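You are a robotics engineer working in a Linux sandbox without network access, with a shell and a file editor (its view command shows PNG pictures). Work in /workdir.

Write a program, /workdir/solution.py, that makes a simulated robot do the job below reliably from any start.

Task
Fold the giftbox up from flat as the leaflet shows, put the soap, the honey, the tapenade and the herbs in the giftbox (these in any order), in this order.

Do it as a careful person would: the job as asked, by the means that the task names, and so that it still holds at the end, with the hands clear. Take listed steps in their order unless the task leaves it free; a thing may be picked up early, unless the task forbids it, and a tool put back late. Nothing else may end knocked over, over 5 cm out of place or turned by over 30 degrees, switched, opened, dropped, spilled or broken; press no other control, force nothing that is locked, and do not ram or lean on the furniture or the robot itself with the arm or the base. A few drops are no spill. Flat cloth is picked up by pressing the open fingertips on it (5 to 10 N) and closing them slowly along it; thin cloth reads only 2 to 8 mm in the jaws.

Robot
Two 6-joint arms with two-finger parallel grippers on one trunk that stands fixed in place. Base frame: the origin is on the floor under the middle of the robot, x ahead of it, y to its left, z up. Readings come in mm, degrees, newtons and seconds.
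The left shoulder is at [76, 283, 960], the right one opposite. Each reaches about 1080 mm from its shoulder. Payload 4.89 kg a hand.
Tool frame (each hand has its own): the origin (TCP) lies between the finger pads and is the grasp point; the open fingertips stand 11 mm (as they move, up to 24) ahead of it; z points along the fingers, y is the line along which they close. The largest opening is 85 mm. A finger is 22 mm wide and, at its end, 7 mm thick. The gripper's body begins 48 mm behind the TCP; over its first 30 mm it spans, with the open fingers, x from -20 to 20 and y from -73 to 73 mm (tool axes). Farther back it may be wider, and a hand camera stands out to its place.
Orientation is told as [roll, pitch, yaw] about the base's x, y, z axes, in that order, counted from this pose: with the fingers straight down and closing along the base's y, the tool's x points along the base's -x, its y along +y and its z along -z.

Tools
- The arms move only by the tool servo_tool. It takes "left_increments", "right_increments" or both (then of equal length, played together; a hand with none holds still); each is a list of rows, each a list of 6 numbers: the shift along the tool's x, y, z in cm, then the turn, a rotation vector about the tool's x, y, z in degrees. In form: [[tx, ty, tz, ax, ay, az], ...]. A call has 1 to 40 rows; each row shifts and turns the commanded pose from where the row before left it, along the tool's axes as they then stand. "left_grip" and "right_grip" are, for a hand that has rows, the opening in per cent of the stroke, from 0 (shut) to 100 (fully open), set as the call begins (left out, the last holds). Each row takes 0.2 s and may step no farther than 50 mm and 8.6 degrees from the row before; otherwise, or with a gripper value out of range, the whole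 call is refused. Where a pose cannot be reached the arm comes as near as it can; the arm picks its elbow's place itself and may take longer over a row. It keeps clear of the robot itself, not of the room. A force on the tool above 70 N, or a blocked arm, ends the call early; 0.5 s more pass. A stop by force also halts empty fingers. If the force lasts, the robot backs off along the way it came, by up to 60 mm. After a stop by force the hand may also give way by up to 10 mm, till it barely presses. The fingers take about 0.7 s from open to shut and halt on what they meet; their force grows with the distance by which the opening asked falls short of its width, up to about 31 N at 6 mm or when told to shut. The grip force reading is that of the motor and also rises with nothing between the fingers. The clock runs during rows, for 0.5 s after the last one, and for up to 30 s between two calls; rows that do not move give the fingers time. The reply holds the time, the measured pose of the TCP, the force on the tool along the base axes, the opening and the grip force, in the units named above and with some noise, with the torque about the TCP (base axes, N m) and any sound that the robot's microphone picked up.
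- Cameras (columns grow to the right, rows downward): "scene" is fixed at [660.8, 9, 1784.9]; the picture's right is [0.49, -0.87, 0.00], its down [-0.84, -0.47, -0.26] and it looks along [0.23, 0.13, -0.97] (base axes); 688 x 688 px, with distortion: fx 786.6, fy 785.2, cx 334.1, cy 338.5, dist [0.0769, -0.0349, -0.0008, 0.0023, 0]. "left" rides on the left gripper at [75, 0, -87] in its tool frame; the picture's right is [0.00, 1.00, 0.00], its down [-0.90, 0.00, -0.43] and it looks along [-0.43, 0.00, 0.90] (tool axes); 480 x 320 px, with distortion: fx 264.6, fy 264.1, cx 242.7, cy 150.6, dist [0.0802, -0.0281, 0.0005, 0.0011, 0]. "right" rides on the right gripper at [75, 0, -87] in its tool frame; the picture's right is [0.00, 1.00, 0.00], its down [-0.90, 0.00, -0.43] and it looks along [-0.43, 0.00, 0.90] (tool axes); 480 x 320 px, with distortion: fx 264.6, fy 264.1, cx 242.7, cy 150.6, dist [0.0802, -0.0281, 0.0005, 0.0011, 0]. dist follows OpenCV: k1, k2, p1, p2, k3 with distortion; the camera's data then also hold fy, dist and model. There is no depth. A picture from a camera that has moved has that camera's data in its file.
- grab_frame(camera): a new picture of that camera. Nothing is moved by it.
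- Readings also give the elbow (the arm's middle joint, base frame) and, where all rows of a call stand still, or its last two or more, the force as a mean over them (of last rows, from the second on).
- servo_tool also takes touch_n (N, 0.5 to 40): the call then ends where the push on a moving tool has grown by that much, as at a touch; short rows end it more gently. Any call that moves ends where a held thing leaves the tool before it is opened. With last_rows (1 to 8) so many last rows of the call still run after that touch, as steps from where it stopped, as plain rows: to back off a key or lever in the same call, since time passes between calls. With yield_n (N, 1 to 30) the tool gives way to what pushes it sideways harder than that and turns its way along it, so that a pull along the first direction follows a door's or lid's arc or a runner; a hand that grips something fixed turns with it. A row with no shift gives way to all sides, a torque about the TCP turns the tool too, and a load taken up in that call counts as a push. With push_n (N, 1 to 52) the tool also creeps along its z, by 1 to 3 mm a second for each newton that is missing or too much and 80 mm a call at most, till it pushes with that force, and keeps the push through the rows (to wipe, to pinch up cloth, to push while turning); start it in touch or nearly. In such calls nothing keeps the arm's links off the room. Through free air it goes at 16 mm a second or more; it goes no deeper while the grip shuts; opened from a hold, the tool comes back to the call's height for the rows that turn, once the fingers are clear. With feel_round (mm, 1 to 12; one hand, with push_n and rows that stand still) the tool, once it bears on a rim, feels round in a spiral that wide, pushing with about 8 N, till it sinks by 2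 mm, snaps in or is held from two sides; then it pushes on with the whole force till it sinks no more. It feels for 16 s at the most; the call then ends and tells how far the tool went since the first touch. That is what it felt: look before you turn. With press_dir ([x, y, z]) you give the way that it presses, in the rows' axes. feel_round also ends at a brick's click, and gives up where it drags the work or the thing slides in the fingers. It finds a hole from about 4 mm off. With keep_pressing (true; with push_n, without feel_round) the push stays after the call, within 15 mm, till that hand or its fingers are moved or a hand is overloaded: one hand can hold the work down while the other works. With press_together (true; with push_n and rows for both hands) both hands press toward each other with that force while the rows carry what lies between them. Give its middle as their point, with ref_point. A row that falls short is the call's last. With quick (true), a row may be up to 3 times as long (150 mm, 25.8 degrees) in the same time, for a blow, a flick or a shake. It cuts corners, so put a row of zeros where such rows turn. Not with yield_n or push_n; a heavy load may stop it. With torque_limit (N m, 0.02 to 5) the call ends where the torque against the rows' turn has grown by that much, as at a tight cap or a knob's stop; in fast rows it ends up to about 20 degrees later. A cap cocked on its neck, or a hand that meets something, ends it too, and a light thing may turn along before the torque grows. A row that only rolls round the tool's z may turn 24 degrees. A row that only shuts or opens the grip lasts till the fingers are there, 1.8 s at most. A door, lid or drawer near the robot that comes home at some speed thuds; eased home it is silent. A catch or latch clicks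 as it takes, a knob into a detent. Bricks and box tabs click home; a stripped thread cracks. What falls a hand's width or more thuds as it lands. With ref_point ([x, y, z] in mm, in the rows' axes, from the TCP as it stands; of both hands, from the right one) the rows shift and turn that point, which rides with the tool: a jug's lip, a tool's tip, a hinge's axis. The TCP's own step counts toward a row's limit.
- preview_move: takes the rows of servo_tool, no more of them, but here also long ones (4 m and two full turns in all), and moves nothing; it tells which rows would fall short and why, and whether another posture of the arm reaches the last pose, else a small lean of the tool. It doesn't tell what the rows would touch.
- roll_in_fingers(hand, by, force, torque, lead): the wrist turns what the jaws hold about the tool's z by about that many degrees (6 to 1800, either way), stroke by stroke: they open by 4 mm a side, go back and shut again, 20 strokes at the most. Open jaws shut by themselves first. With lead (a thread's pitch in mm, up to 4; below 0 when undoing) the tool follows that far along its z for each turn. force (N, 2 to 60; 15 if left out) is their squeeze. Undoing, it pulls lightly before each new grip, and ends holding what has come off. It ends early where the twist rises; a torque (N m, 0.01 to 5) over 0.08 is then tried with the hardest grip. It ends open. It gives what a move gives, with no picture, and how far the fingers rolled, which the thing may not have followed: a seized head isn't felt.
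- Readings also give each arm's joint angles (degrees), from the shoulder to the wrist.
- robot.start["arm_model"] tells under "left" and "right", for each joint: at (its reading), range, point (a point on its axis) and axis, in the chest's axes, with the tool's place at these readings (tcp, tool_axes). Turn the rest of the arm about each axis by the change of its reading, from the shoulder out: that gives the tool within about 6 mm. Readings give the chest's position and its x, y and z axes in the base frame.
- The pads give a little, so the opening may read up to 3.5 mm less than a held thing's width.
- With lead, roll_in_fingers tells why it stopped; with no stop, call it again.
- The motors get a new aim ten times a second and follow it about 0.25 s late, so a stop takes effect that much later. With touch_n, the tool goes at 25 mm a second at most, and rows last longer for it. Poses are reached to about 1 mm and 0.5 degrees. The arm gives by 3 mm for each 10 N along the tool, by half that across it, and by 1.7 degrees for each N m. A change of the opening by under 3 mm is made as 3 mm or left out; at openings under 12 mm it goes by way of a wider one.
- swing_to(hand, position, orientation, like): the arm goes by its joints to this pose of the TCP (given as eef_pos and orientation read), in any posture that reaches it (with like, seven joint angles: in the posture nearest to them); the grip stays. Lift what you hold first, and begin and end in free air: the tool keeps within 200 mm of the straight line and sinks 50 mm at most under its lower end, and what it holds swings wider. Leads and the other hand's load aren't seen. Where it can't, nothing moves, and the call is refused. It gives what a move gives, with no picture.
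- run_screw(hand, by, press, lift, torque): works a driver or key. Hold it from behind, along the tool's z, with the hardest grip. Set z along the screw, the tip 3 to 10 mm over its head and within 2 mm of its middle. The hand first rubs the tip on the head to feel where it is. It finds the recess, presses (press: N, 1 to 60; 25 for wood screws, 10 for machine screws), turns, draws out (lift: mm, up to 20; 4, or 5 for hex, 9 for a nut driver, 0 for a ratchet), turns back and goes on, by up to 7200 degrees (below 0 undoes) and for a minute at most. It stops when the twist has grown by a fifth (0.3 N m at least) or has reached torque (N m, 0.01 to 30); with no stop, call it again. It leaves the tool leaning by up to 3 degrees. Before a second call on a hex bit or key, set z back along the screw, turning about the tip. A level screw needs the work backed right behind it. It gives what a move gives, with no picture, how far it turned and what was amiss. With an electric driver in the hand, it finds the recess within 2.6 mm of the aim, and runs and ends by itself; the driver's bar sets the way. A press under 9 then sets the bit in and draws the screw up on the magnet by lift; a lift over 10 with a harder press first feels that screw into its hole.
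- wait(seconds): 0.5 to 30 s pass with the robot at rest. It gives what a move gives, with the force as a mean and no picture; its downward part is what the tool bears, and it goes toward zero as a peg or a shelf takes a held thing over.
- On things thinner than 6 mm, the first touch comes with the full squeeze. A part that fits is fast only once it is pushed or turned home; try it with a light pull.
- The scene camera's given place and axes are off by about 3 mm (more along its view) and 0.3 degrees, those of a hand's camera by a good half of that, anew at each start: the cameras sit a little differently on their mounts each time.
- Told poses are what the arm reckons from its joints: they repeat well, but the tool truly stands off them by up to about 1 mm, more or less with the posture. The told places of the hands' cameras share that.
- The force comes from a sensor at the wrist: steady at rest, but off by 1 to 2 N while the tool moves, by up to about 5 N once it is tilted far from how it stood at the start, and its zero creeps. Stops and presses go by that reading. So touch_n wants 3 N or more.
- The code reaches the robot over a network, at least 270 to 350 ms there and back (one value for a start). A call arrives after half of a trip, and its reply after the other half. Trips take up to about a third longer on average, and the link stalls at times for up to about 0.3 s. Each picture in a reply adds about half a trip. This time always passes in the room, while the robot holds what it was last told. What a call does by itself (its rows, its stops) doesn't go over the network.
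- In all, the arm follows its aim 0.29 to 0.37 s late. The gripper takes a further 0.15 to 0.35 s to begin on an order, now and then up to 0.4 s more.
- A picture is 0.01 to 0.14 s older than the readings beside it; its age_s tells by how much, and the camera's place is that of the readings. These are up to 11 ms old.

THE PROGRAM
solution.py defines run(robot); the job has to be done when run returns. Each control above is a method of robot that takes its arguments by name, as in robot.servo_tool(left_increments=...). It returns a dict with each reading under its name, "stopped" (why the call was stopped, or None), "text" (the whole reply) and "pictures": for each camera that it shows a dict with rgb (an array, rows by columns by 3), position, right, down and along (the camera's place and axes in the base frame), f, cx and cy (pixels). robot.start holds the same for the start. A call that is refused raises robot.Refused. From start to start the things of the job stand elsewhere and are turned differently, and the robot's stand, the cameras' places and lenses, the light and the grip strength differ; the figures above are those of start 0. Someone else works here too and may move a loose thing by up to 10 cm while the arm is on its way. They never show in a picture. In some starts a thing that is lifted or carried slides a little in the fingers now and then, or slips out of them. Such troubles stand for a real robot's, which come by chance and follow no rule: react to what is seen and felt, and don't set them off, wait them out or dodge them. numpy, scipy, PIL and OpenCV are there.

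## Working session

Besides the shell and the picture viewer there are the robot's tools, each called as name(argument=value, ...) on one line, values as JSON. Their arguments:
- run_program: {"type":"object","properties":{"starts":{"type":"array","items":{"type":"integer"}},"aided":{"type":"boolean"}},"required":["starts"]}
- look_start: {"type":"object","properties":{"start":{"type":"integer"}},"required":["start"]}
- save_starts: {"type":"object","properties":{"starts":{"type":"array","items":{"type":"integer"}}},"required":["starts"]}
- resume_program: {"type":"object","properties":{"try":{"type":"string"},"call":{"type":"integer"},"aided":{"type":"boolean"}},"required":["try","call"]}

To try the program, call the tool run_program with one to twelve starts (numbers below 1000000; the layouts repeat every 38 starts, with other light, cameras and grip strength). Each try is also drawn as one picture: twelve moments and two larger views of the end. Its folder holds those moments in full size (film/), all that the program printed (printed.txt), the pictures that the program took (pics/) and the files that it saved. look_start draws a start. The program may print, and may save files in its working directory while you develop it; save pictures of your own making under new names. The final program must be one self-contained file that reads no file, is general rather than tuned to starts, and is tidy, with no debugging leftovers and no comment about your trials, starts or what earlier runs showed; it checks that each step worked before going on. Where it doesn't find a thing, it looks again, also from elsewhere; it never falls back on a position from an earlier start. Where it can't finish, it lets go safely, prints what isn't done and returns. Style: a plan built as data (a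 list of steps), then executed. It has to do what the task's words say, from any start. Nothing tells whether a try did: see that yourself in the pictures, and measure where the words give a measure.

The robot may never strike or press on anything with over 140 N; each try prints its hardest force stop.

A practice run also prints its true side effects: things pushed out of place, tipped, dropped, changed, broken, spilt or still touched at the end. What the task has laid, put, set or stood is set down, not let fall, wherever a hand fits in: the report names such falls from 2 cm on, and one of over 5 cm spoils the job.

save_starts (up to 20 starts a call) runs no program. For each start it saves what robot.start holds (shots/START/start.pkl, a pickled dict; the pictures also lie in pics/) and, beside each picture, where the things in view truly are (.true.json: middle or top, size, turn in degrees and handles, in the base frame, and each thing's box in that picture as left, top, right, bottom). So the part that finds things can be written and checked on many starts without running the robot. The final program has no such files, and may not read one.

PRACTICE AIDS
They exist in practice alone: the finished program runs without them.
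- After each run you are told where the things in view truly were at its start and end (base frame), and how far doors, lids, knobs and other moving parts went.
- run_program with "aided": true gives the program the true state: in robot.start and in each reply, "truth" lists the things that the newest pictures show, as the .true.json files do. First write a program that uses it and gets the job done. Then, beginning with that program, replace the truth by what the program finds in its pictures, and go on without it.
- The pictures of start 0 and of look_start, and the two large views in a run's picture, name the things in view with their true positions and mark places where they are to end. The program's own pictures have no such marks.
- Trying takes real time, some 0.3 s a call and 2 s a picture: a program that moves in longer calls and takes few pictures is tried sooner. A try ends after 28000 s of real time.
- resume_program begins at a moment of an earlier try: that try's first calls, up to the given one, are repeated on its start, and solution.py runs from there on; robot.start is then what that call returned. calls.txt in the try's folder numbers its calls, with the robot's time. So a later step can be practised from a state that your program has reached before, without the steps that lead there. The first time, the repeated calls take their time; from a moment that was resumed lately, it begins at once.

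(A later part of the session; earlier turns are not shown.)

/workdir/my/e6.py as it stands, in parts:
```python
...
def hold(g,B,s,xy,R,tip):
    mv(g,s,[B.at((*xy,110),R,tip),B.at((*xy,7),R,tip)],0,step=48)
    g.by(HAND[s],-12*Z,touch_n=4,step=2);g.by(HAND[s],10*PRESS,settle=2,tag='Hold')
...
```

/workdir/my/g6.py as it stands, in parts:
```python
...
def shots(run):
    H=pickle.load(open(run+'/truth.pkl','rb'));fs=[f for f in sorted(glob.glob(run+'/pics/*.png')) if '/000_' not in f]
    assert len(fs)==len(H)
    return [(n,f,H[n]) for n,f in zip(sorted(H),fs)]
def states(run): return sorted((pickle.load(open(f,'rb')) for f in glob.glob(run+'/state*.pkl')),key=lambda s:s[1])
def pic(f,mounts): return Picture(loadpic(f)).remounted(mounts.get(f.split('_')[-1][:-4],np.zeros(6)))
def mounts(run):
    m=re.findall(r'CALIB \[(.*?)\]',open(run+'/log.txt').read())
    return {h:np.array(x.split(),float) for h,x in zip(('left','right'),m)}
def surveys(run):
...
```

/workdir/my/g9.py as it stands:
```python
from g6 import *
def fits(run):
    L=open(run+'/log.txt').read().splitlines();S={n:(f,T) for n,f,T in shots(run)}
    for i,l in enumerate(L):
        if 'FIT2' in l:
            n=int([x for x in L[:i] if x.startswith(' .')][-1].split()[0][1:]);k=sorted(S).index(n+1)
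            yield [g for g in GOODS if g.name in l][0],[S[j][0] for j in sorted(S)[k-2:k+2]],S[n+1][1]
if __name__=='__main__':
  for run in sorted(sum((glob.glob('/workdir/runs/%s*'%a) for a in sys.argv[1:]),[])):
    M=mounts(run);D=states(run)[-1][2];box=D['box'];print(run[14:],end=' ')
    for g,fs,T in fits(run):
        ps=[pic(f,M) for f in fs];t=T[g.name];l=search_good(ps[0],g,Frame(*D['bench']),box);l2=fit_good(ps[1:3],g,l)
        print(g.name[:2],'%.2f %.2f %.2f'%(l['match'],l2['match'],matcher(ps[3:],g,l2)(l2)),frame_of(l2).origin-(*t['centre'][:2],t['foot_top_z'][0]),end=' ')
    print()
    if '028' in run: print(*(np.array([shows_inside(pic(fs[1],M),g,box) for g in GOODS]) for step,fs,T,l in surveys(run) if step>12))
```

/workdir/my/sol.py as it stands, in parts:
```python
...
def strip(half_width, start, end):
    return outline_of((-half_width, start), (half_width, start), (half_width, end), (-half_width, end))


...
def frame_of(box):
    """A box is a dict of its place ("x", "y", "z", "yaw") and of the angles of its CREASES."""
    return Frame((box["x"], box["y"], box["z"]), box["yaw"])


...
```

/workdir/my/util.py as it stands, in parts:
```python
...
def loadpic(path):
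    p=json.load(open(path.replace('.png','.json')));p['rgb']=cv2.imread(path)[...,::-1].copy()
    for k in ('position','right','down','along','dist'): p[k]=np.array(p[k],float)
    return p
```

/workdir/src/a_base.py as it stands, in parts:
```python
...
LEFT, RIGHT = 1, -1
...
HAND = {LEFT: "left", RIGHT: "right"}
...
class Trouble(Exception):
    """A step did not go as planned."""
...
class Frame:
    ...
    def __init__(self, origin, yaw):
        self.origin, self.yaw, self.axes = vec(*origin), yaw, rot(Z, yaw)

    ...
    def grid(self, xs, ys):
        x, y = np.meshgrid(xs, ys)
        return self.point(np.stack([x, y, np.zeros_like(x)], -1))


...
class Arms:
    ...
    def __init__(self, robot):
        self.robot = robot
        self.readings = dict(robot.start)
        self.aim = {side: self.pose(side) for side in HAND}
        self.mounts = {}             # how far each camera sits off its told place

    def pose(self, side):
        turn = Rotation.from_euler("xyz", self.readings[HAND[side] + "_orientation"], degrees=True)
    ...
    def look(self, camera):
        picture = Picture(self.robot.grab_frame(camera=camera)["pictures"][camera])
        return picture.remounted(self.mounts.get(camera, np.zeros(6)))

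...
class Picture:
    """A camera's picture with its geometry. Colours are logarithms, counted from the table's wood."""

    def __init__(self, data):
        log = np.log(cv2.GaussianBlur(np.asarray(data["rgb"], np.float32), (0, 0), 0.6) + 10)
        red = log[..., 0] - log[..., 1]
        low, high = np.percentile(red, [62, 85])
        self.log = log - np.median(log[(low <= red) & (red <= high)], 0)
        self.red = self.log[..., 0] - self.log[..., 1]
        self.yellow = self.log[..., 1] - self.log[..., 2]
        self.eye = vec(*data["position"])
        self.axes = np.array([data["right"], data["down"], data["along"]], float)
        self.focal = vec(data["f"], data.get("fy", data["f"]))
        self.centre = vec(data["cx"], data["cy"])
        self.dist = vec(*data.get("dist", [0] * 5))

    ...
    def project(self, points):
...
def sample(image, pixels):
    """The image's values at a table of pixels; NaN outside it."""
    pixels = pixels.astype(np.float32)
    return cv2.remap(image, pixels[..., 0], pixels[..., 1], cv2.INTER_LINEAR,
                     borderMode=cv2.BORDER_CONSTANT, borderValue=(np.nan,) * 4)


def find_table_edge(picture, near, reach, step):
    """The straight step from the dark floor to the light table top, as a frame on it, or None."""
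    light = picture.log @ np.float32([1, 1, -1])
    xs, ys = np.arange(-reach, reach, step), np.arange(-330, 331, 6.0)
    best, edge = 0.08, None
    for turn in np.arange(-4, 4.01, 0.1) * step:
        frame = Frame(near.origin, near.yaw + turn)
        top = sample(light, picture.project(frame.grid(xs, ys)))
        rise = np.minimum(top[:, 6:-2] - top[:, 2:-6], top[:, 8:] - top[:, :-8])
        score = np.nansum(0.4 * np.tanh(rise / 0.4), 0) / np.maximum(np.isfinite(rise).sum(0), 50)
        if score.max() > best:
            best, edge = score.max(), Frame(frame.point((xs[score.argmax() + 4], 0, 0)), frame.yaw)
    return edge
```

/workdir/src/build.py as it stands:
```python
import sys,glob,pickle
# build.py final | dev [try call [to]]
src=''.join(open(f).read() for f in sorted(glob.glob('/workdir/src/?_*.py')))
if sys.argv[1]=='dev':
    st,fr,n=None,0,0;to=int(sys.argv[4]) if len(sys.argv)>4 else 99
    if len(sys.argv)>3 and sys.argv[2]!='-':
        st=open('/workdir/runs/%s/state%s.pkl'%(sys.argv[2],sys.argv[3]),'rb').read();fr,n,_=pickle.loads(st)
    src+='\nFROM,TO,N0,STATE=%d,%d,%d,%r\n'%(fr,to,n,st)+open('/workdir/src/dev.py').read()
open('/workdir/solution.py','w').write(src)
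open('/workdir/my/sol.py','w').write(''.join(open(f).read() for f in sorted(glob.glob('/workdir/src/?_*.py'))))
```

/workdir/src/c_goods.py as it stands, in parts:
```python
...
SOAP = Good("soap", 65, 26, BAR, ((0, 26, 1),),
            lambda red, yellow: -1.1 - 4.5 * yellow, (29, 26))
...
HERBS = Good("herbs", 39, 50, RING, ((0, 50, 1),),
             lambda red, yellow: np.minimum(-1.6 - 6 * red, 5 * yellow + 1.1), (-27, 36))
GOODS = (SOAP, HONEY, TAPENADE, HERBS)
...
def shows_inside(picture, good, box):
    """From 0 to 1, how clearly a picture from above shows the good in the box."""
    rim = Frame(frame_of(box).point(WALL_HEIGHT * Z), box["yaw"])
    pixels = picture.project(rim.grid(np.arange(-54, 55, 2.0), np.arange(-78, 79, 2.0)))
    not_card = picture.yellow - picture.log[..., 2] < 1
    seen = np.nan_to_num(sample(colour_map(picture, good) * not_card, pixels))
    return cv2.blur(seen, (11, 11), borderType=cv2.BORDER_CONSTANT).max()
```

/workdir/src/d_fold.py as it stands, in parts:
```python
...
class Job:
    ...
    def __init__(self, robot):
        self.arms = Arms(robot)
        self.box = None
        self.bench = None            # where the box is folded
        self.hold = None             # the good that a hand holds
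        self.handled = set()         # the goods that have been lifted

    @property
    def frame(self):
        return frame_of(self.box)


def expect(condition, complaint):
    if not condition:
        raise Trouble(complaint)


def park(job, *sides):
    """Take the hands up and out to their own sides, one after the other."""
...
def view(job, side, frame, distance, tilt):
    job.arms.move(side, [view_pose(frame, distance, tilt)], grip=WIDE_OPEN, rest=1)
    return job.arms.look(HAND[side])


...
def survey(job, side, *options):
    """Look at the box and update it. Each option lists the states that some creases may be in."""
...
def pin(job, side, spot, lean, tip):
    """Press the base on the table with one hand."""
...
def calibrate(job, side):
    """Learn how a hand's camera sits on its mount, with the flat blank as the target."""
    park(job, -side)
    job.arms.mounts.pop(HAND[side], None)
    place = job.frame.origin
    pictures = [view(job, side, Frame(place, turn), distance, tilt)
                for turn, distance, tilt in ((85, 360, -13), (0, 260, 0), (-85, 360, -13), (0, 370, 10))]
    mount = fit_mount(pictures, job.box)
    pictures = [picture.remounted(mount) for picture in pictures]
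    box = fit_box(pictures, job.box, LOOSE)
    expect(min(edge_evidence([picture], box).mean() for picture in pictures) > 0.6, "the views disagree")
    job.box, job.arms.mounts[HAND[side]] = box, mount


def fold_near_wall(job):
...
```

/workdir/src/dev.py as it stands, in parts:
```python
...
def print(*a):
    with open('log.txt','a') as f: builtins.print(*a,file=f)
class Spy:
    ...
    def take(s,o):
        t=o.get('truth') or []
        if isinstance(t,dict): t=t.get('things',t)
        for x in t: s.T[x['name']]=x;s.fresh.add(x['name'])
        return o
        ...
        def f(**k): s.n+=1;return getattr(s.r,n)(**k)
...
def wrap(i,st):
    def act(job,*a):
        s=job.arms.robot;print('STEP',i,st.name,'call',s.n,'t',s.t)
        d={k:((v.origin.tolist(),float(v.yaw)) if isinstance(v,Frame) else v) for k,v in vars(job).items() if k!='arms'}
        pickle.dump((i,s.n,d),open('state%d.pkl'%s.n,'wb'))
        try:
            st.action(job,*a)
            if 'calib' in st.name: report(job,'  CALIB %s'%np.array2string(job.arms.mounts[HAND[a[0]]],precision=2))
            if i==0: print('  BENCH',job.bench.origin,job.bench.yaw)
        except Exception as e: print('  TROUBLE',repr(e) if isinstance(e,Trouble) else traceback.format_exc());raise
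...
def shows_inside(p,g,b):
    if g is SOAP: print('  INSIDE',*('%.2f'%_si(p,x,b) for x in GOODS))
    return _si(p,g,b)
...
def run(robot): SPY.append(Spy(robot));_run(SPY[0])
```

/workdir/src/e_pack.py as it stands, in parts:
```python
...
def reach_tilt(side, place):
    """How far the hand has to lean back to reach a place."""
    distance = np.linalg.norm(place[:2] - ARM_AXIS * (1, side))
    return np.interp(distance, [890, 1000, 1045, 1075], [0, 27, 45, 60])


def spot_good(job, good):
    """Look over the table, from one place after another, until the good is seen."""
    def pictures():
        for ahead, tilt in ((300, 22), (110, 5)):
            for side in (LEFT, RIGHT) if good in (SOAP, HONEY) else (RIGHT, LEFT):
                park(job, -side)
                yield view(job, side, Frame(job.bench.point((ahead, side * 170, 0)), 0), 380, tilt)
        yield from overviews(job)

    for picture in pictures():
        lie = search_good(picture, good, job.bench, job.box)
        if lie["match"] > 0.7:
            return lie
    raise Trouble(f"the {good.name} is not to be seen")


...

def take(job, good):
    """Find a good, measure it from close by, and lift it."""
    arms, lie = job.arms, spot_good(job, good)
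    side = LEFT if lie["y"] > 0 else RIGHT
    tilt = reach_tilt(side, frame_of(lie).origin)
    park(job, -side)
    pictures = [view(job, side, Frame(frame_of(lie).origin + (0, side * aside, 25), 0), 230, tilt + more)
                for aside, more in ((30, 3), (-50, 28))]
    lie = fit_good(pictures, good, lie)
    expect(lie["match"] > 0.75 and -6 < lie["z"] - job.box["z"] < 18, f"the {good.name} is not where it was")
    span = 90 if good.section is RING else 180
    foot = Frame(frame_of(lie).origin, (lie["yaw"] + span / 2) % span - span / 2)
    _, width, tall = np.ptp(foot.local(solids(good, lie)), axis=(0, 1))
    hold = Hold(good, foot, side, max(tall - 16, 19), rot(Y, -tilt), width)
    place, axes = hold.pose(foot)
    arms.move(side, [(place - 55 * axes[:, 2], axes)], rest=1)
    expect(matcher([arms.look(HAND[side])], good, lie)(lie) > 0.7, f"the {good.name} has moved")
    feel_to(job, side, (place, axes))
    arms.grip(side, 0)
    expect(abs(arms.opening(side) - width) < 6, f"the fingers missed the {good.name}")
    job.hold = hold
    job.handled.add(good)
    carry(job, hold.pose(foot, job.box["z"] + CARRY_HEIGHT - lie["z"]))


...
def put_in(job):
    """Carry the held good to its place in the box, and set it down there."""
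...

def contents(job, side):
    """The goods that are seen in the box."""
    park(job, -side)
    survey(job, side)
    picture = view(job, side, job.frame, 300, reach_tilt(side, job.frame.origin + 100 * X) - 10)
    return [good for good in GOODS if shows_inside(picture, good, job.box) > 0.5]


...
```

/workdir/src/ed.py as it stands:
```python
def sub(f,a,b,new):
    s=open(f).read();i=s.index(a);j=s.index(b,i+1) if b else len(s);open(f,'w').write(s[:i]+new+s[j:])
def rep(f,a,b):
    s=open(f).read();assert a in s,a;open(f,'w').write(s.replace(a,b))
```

```bash
cd /workdir/src && python3 - <<'E'
from ed import *
sub('a_base.py','''    def __init__(self, data):
        log =''','''        self.red =''','''    def __init__(self, data, wood=WOOD):
        self.log = np.log(cv2.GaussianBlur(np.asarray(data["rgb"], np.float32), (0, 0), 0.6) + 10) - wood
''')
rep('a_base.py','''-87.0])
''','''-87.0])
WOOD = np.log(np.float32([205, 140, 100]))   # about how the table top looks
''')
rep('a_base.py','''off its told place
''','''off its told place
        self.woods = {}              # the table's colour in each camera
''')
rep('a_base.py','["pictures"][camera])','["pictures"][camera], self.woods.get(camera, WOOD))')
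rep('a_base.py','def find_table_edge','''def table_colour(pictures, frame):
    """The colour of the table top beside and behind a place."""
    spots = np.vstack([frame.grid(np.linspace(0, 130, 14), [-240, -220, 220, 240]),
                       frame.grid(np.linspace(125, 170, 14), np.arange(-150, 151, 50))])
    return np.nanmedian([sample(picture.log, picture.project(spots)) for picture in pictures], (0, 1, 2))


def find_table_edge''')
rep('d_fold.py','''    job.box, job.arms.mounts[HAND[side]] = box, mount
''','''    job.box, job.arms.mounts[HAND[side]] = box, mount
    job.arms.woods[HAND[side]] = WOOD + table_colour(pictures, job.frame)
''')
rep('d_fold.py','''    job.arms.mounts.pop(HAND[side], None)
''','')
rep('d_fold.py',"sits on its mount, with","sits on its mount and sees colours, with")
rep('dev.py',"pickle.dump((i,s.n,d)","d['_cams']=[{k:v.tolist() for k,v in m.items()} for m in (job.arms.mounts,job.arms.woods)];d['handled']=set();d['hold']=None\n        pickle.dump((i,s.n,d)")
rep('dev.py',"    return j\n","    if hasattr(j,'_cams'): j.arms.mounts={k:np.array(v) for k,v in j._cams[0].items()};j.arms.woods={k:np.float32(v) for k,v in j._cams[1].items()}\n    return j\n")
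rep('../my/g6.py',"def pic(f,mounts): return Picture(loadpic(f))","def pic(f,mounts): return Picture(loadpic(f),mounts.get('w'+f.split('_')[-1][:-4],WOOD))")
rep('../my/g6.py',"    return {h:np.array(x.split(),float) for h,x in zip(('left','right'),m)}","""    M={h:np.array(x.split(),float) for h,x in zip(('left','right'),m)};ST={s[0]:s for s in states(run)};ks=sorted(ST)
    for h,i in (('left',2),('right',3)):
        M['w'+h]=WOOD+table_colour([pic(f,{}) for n,f,T in shots(run) if ST[i][1]<n<=ST[ks[ks.index(i)+1]][1]],frame_of(ST[i][2]['box']))
    return M""")
rep('../my/g9.py',"print(run[14:],end=' ')","print(run[14:],np.exp(M['wleft']).astype(int),np.exp(M['wright']).astype(int),end=' ')")
E
python3 build.py dev; cd ../my; python3 g9.py 026 028 | sed 's/  */ /g'
```

```text
026_start2 [196 124 86] [209 141 98] so 0.97 0.96 0.90 [-0.5 -0.1 -1.5] ho 0.90 0.96 0.97 [ 0.6 0. -1. ] ta 0.91 0.99 0.99 [ 0.6 -0.9 -0.5] he 0.86 0.92 0.92 [-0.4 0.6 1. ] 
028_start11 [190 124 93] [191 135 103] so 0.97 0.96 0.94 [-0.3 0.4 -1.5] ho 0.94 0.97 0.97 [-0.3 1.3 -1. ] ta 0.91 0.99 0.99 [ 0.4 0.6 -0.5] he 0.93 0.95 0.95 [-0.4 0.5 1.5] 
[0. 0.6 0. 0.1] [1. 0.1 0. 0. ] [1. 1. 0. 0.1] [1. 1. 0.4 0. ] [1. 1. 0.6 1. ]
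028_start13 [208 127 86] [192 117 78] so 0.99 0.97 0.94 [-0. -0.9 -1.9] ho 0.94 0.94 0.96 [-1.1 -0.7 0.1] ta 0.92 0.93 0.98 [-1.3 1.2 -0.9] he 0.85 0.89 0.93 [-2.6 0.1 5.6] 
[0. 0. 0. 0.] [1. 0. 0. 0.] [1. 1. 0. 0.] [1. 1. 0.2 0.3] [1. 1. 0.4 1. ]
028_start20 [205 133 89] [207 137 91] so 0.99 0.96 0.94 [ 0. -0.7 -2.7] so 0.99 0.97 0.96 [-0.8 0.4 -1.7] ho 0.92 0.95 0.97 [ 0.9 0.1 -1.7] ta 0.90 0.97 0.98 [ 0.2 0.6 -1.2] he 0.86 0.84 0.88 [0.2 1.5 0.8] 
[0. 0. 0. 0.] [0. 0. 0. 0.] [1. 0. 0. 0.] [1. 1. 0. 0.] [1. 1. 0.8 0.4] [1. 1. 1. 1.]
```

```bash
cd /workdir/src && python3 - <<'E'
from ed import *
rep('c_goods.py','picture.yellow - picture.log[..., 2] < 1','picture.yellow - picture.red - picture.log[..., 2] < 1.1')
rep('c_goods.py','-1.6 - 6 * red','-1.75 - 6 * red')
rep('d_fold.py','''
        self.handled = set()         # the goods that have been lifted''','')
rep('e_pack.py','''    job.handled.add(good)
''','')
rep('dev.py',"d['handled']=set();","")
rep('e_pack.py','''    raise Trouble(f"the {good.name} is not to be seen")
''','''    return None
''')
rep('e_pack.py','until the good is seen."""','for a good outside the box."""')
rep('e_pack.py','''def take(job, good):
    """Find a good, measure it from close by, and lift it."""
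    arms, lie = job.arms, spot_good(job, good)
    side = LEFT if lie["y"] > 0 else RIGHT
''','''def take(job, good, lie):
    """Measure a good from close by, and lift it."""
    arms, side = job.arms, LEFT if lie["y"] > 0 else RIGHT
''')
sub('e_pack.py','def contents',None,'''def check_inside(job, good, side):
    park(job, -side)
    survey(job, side)
    lean = reach_tilt(side, job.frame.origin + 100 * X)
    pictures = (view(job, side, job.frame, 300, lean + tilt) for tilt in (-10, 2))
    expect(any(shows_inside(picture, good, job.box) > 0.6 for picture in pictures),
           f"the {good.name} is not to be seen in the giftbox")


def pack(job, good):
    if not job.hold and (lie := spot_good(job, good)):
        take(job, good, lie)
    side = job.hold.side if job.hold else LEFT
    if job.hold:
        put_in(job)
    check_inside(job, good, side)


''')
rep('dev.py',"    if g is SOAP: print('  INSIDE'","    print('  INSIDE'")
E
python3 build.py dev; cd ../my; python3 g9.py 028 | sed 's/  */ /g' | grep -v start
cat > /workdir/my/s.py <<'E'
# summary of the last N runs
import sys,glob,re,numpy as np
for d in sorted(glob.glob('/workdir/runs/*'))[-int(sys.argv[1]):]:
    L=open(d+'/log.txt').read().splitlines();step=None;q=[];err=[];m=[];ins=[];pin=[];w=[];ev=[];lock=[];F=0
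    for i,l in enumerate(L):
        if l.startswith('STEP'): step=l.split()[1]
        if l.startswith(' .'):
            call=l.split()[0];f=np.linalg.norm(np.array(re.search(r'F \[(.*?)\]',l)[1].split(),float))
            if f>F: F,at=f,step
        if 'SURVEY' in l:
            q.append(float(re.search(r'q(\S+)',l)[1]));e=re.search(r'ERR \[(.*?)\]',l)
            if e and int(step)>3: err.append((np.abs(np.array(e[1].split(),float)).max(),step))
        if ' PIN' in l: pin.append(float(re.search(r'q(\S+)',l)[1]))
        if 'WATCH' in l: w.append(float(re.search(r'q(\S+)',l)[1]))
        if 'FIT2' in l: m.append(re.search(r' m 0(\S+)| m (1)',l)[1] or '1');m[-1]+='L'*('tip 90' in l)
        if 'INSIDE' in l: ins.append(l.split()[int(step)-13])
        if 'TROUBLE' in l or 'TEXT' in l: ev.append('   step %s call %s %s'%(step,call,l.strip()[:150]))
    print(d[14:],'surv',len(q),'q',min(q or [0]),'err %.1f@%s'%max(err or [(0,0)]),'pin',min(pin or [0]),'watch',min(w or [0]),'fit',*m,'in',*ins,'F %.0f@%s'%(F,at),L[-1][:60])
    for e in ev: print(e)
E
python3 s.py 3
```

```text
[0. 0.3 0. 0. ] [1. 0.1 0. 0. ] [1. 1. 0. 0.1] [1. 1. 1. 0.] [1. 1. 1. 1.]
[0. 0. 0. 0.] [1. 0. 0. 0.] [1. 1. 0. 0.] [1. 1. 1. 0.2] [1. 1. 1. 0.9]
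[0. 0. 0. 0.] [0. 0. 0. 0.] [1. 0. 0. 0.] [1. 1. 0. 0.] [1. 1. 1. 0.3] [1. 1. 1. 1.]
028_start11 surv 16 q 0.86 err 4.5@15 pin 0.81 watch 0 fit .93 .96 .99 .91 in F 24@6 Done.
028_start13 surv 16 q 0.81 err 5.7@16 pin 0.84 watch 0 fit .99 .93 .97 .88 in F 20@12 Done.
028_start20 surv 19 q 0.82 err 5.4@17 pin 0.8 watch 0 fit .99 .99 .94 .98 .85 in F 20@4 Done.
   step 14 call .234 TROUBLE Trouble('the soap slipped out')
```

run_program(starts=[29], aided=true)

```text
start 29: the program ran to its end; ended at 770 s after 340 calls; force stops 0; side effects: none; picture: runs/029_start29/film.png
truly, at the start (base frame, mm): giftbox middle [804.0, 48.0, 766.0], turned 103.0 degrees; soap middle [992.0, 170.0, 786.0], turned -78.0 degrees; giftbox inside top [800.0, 48.0, 767.0], turned 103.0 degrees; honey middle [997.0, 280.0, 796.0], turned -93.0 degrees; tapenade middle [986.0, -192.0, 796.0], turned -91.0 degrees; herbs middle [988.0, -82.0, 798.0], turned -91.0 degrees; giftbox right inner wall middle [769.0, 206.0, 766.0], turned to 0.0 degrees (shut 90.0, open 0.0); giftbox right back ear middle [699.0, 142.0, 766.0], turned to 0.0 degrees (shut 90.0, open 0.0); giftbox right wall top middle [774.0, 182.0, 766.0], turned to 0.0 degrees (shut 90.0, open 0.0); giftbox right outer wall middle [779.0, 159.0, 766.0], turned to 0.0 degrees (shut 90.0, open 0.0); giftbox right front ear middle [858.0, 179.0, 766.0], turned to 0.0 degrees (shut 90.0, open 0.0); giftbox back wall middle [723.0, 30.0, 766.0], turned to -0.0 degrees (shut 90.0, open 0.0); giftbox left back ear middle [750.0, -82.0, 766.0], turned to 0.0 degrees (shut 90.0, open 0.0); giftbox front wall middle [885.0, 67.0, 766.0], turned to 0.0 degrees (shut 90.0, open 0.0); giftbox left inner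 wall middle [840.0, -109.0, 766.0], turned to 0.0 degrees (shut 90.0, open 0.0); giftbox left wall top middle [835.0, -85.0, 766.0], turned to 0.0 degrees (shut 90.0, open 0.0)
truly, at the end (base frame, mm): giftbox middle [738.0, 46.0, 766.0], turned -91.0 degrees; soap middle [766.0, 74.0, 780.0], turned -91.0 degrees; giftbox inside top [742.0, 46.0, 767.0], turned -91.0 degrees; honey middle [763.0, 2.0, 790.0], turned -94.0 degrees; tapenade middle [708.0, 1.0, 790.0], turned -92.0 degrees; herbs middle [711.0, 82.0, 792.0], turned -92.0 degrees; giftbox right wall top middle [736.0, -42.0, 810.0], turned to 84.5 degrees (shut 90.0, open 0.0); giftbox left wall top middle [740.0, 135.0, 810.0], turned to 83.6 degrees (shut 90.0, open 0.0); giftbox right outer wall middle [736.0, -45.0, 788.0], turned to 89.3 degrees (shut 90.0, open 0.0); giftbox right inner wall middle [736.0, -39.0, 789.0], turned to 94.5 degrees (shut 90.0, open 0.0); giftbox left outer wall middle [740.0, 137.0, 788.0], turned to 89.4 degrees (shut 90.0, open 0.0); giftbox right back ear middle [773.0, -43.0, 789.0], turned to 89.5 degrees (shut 90.0, open 0.0); giftbox front wall middle [677.0, 48.0, 788.0], turned to 88.9 degrees (shut 90.0, open 0.0)
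truly, parts that move: giftbox right inner wall turns from 90 (shut) to 0 (open) degrees: 0 at the start, 0 to 105.6 on the way, 94.5 at the end; giftbox right back ear turns from 90 (shut) to 0 (open) degrees: 0 at the start, -11.7 to 154.5 on the way, 89.5 at the end; giftbox right wall top turns from 90 (shut) to 0 (open) degrees: 0 at the start, 0 to 103.7 on the way, 84.5 at the end; giftbox right outer wall turns from 90 (shut) to 0 (open) degrees: 0 at the start, 0 to 90.6 on the way, 89.3 at the end; giftbox right front ear turns from 90 (shut) to 0 (open) degrees: 0 at the start, -10.2 to 167.9 on the way, 89.5 at the end; giftbox back wall turns from 90 (shut) to 0 (open) degrees: -0 at the start, -0 to 143.5 on the way, 84.6 at the end; giftbox left back ear turns from 90 (shut) to 0 (open) degrees: 0 at the start, -11.7 to 152.4 on the way, 89.5 at the end; giftbox front wall turns from 90 (shut) to 0 (open) degrees: 0 at the start, 0 to 142.8 on the way, 88.9 at the end
```

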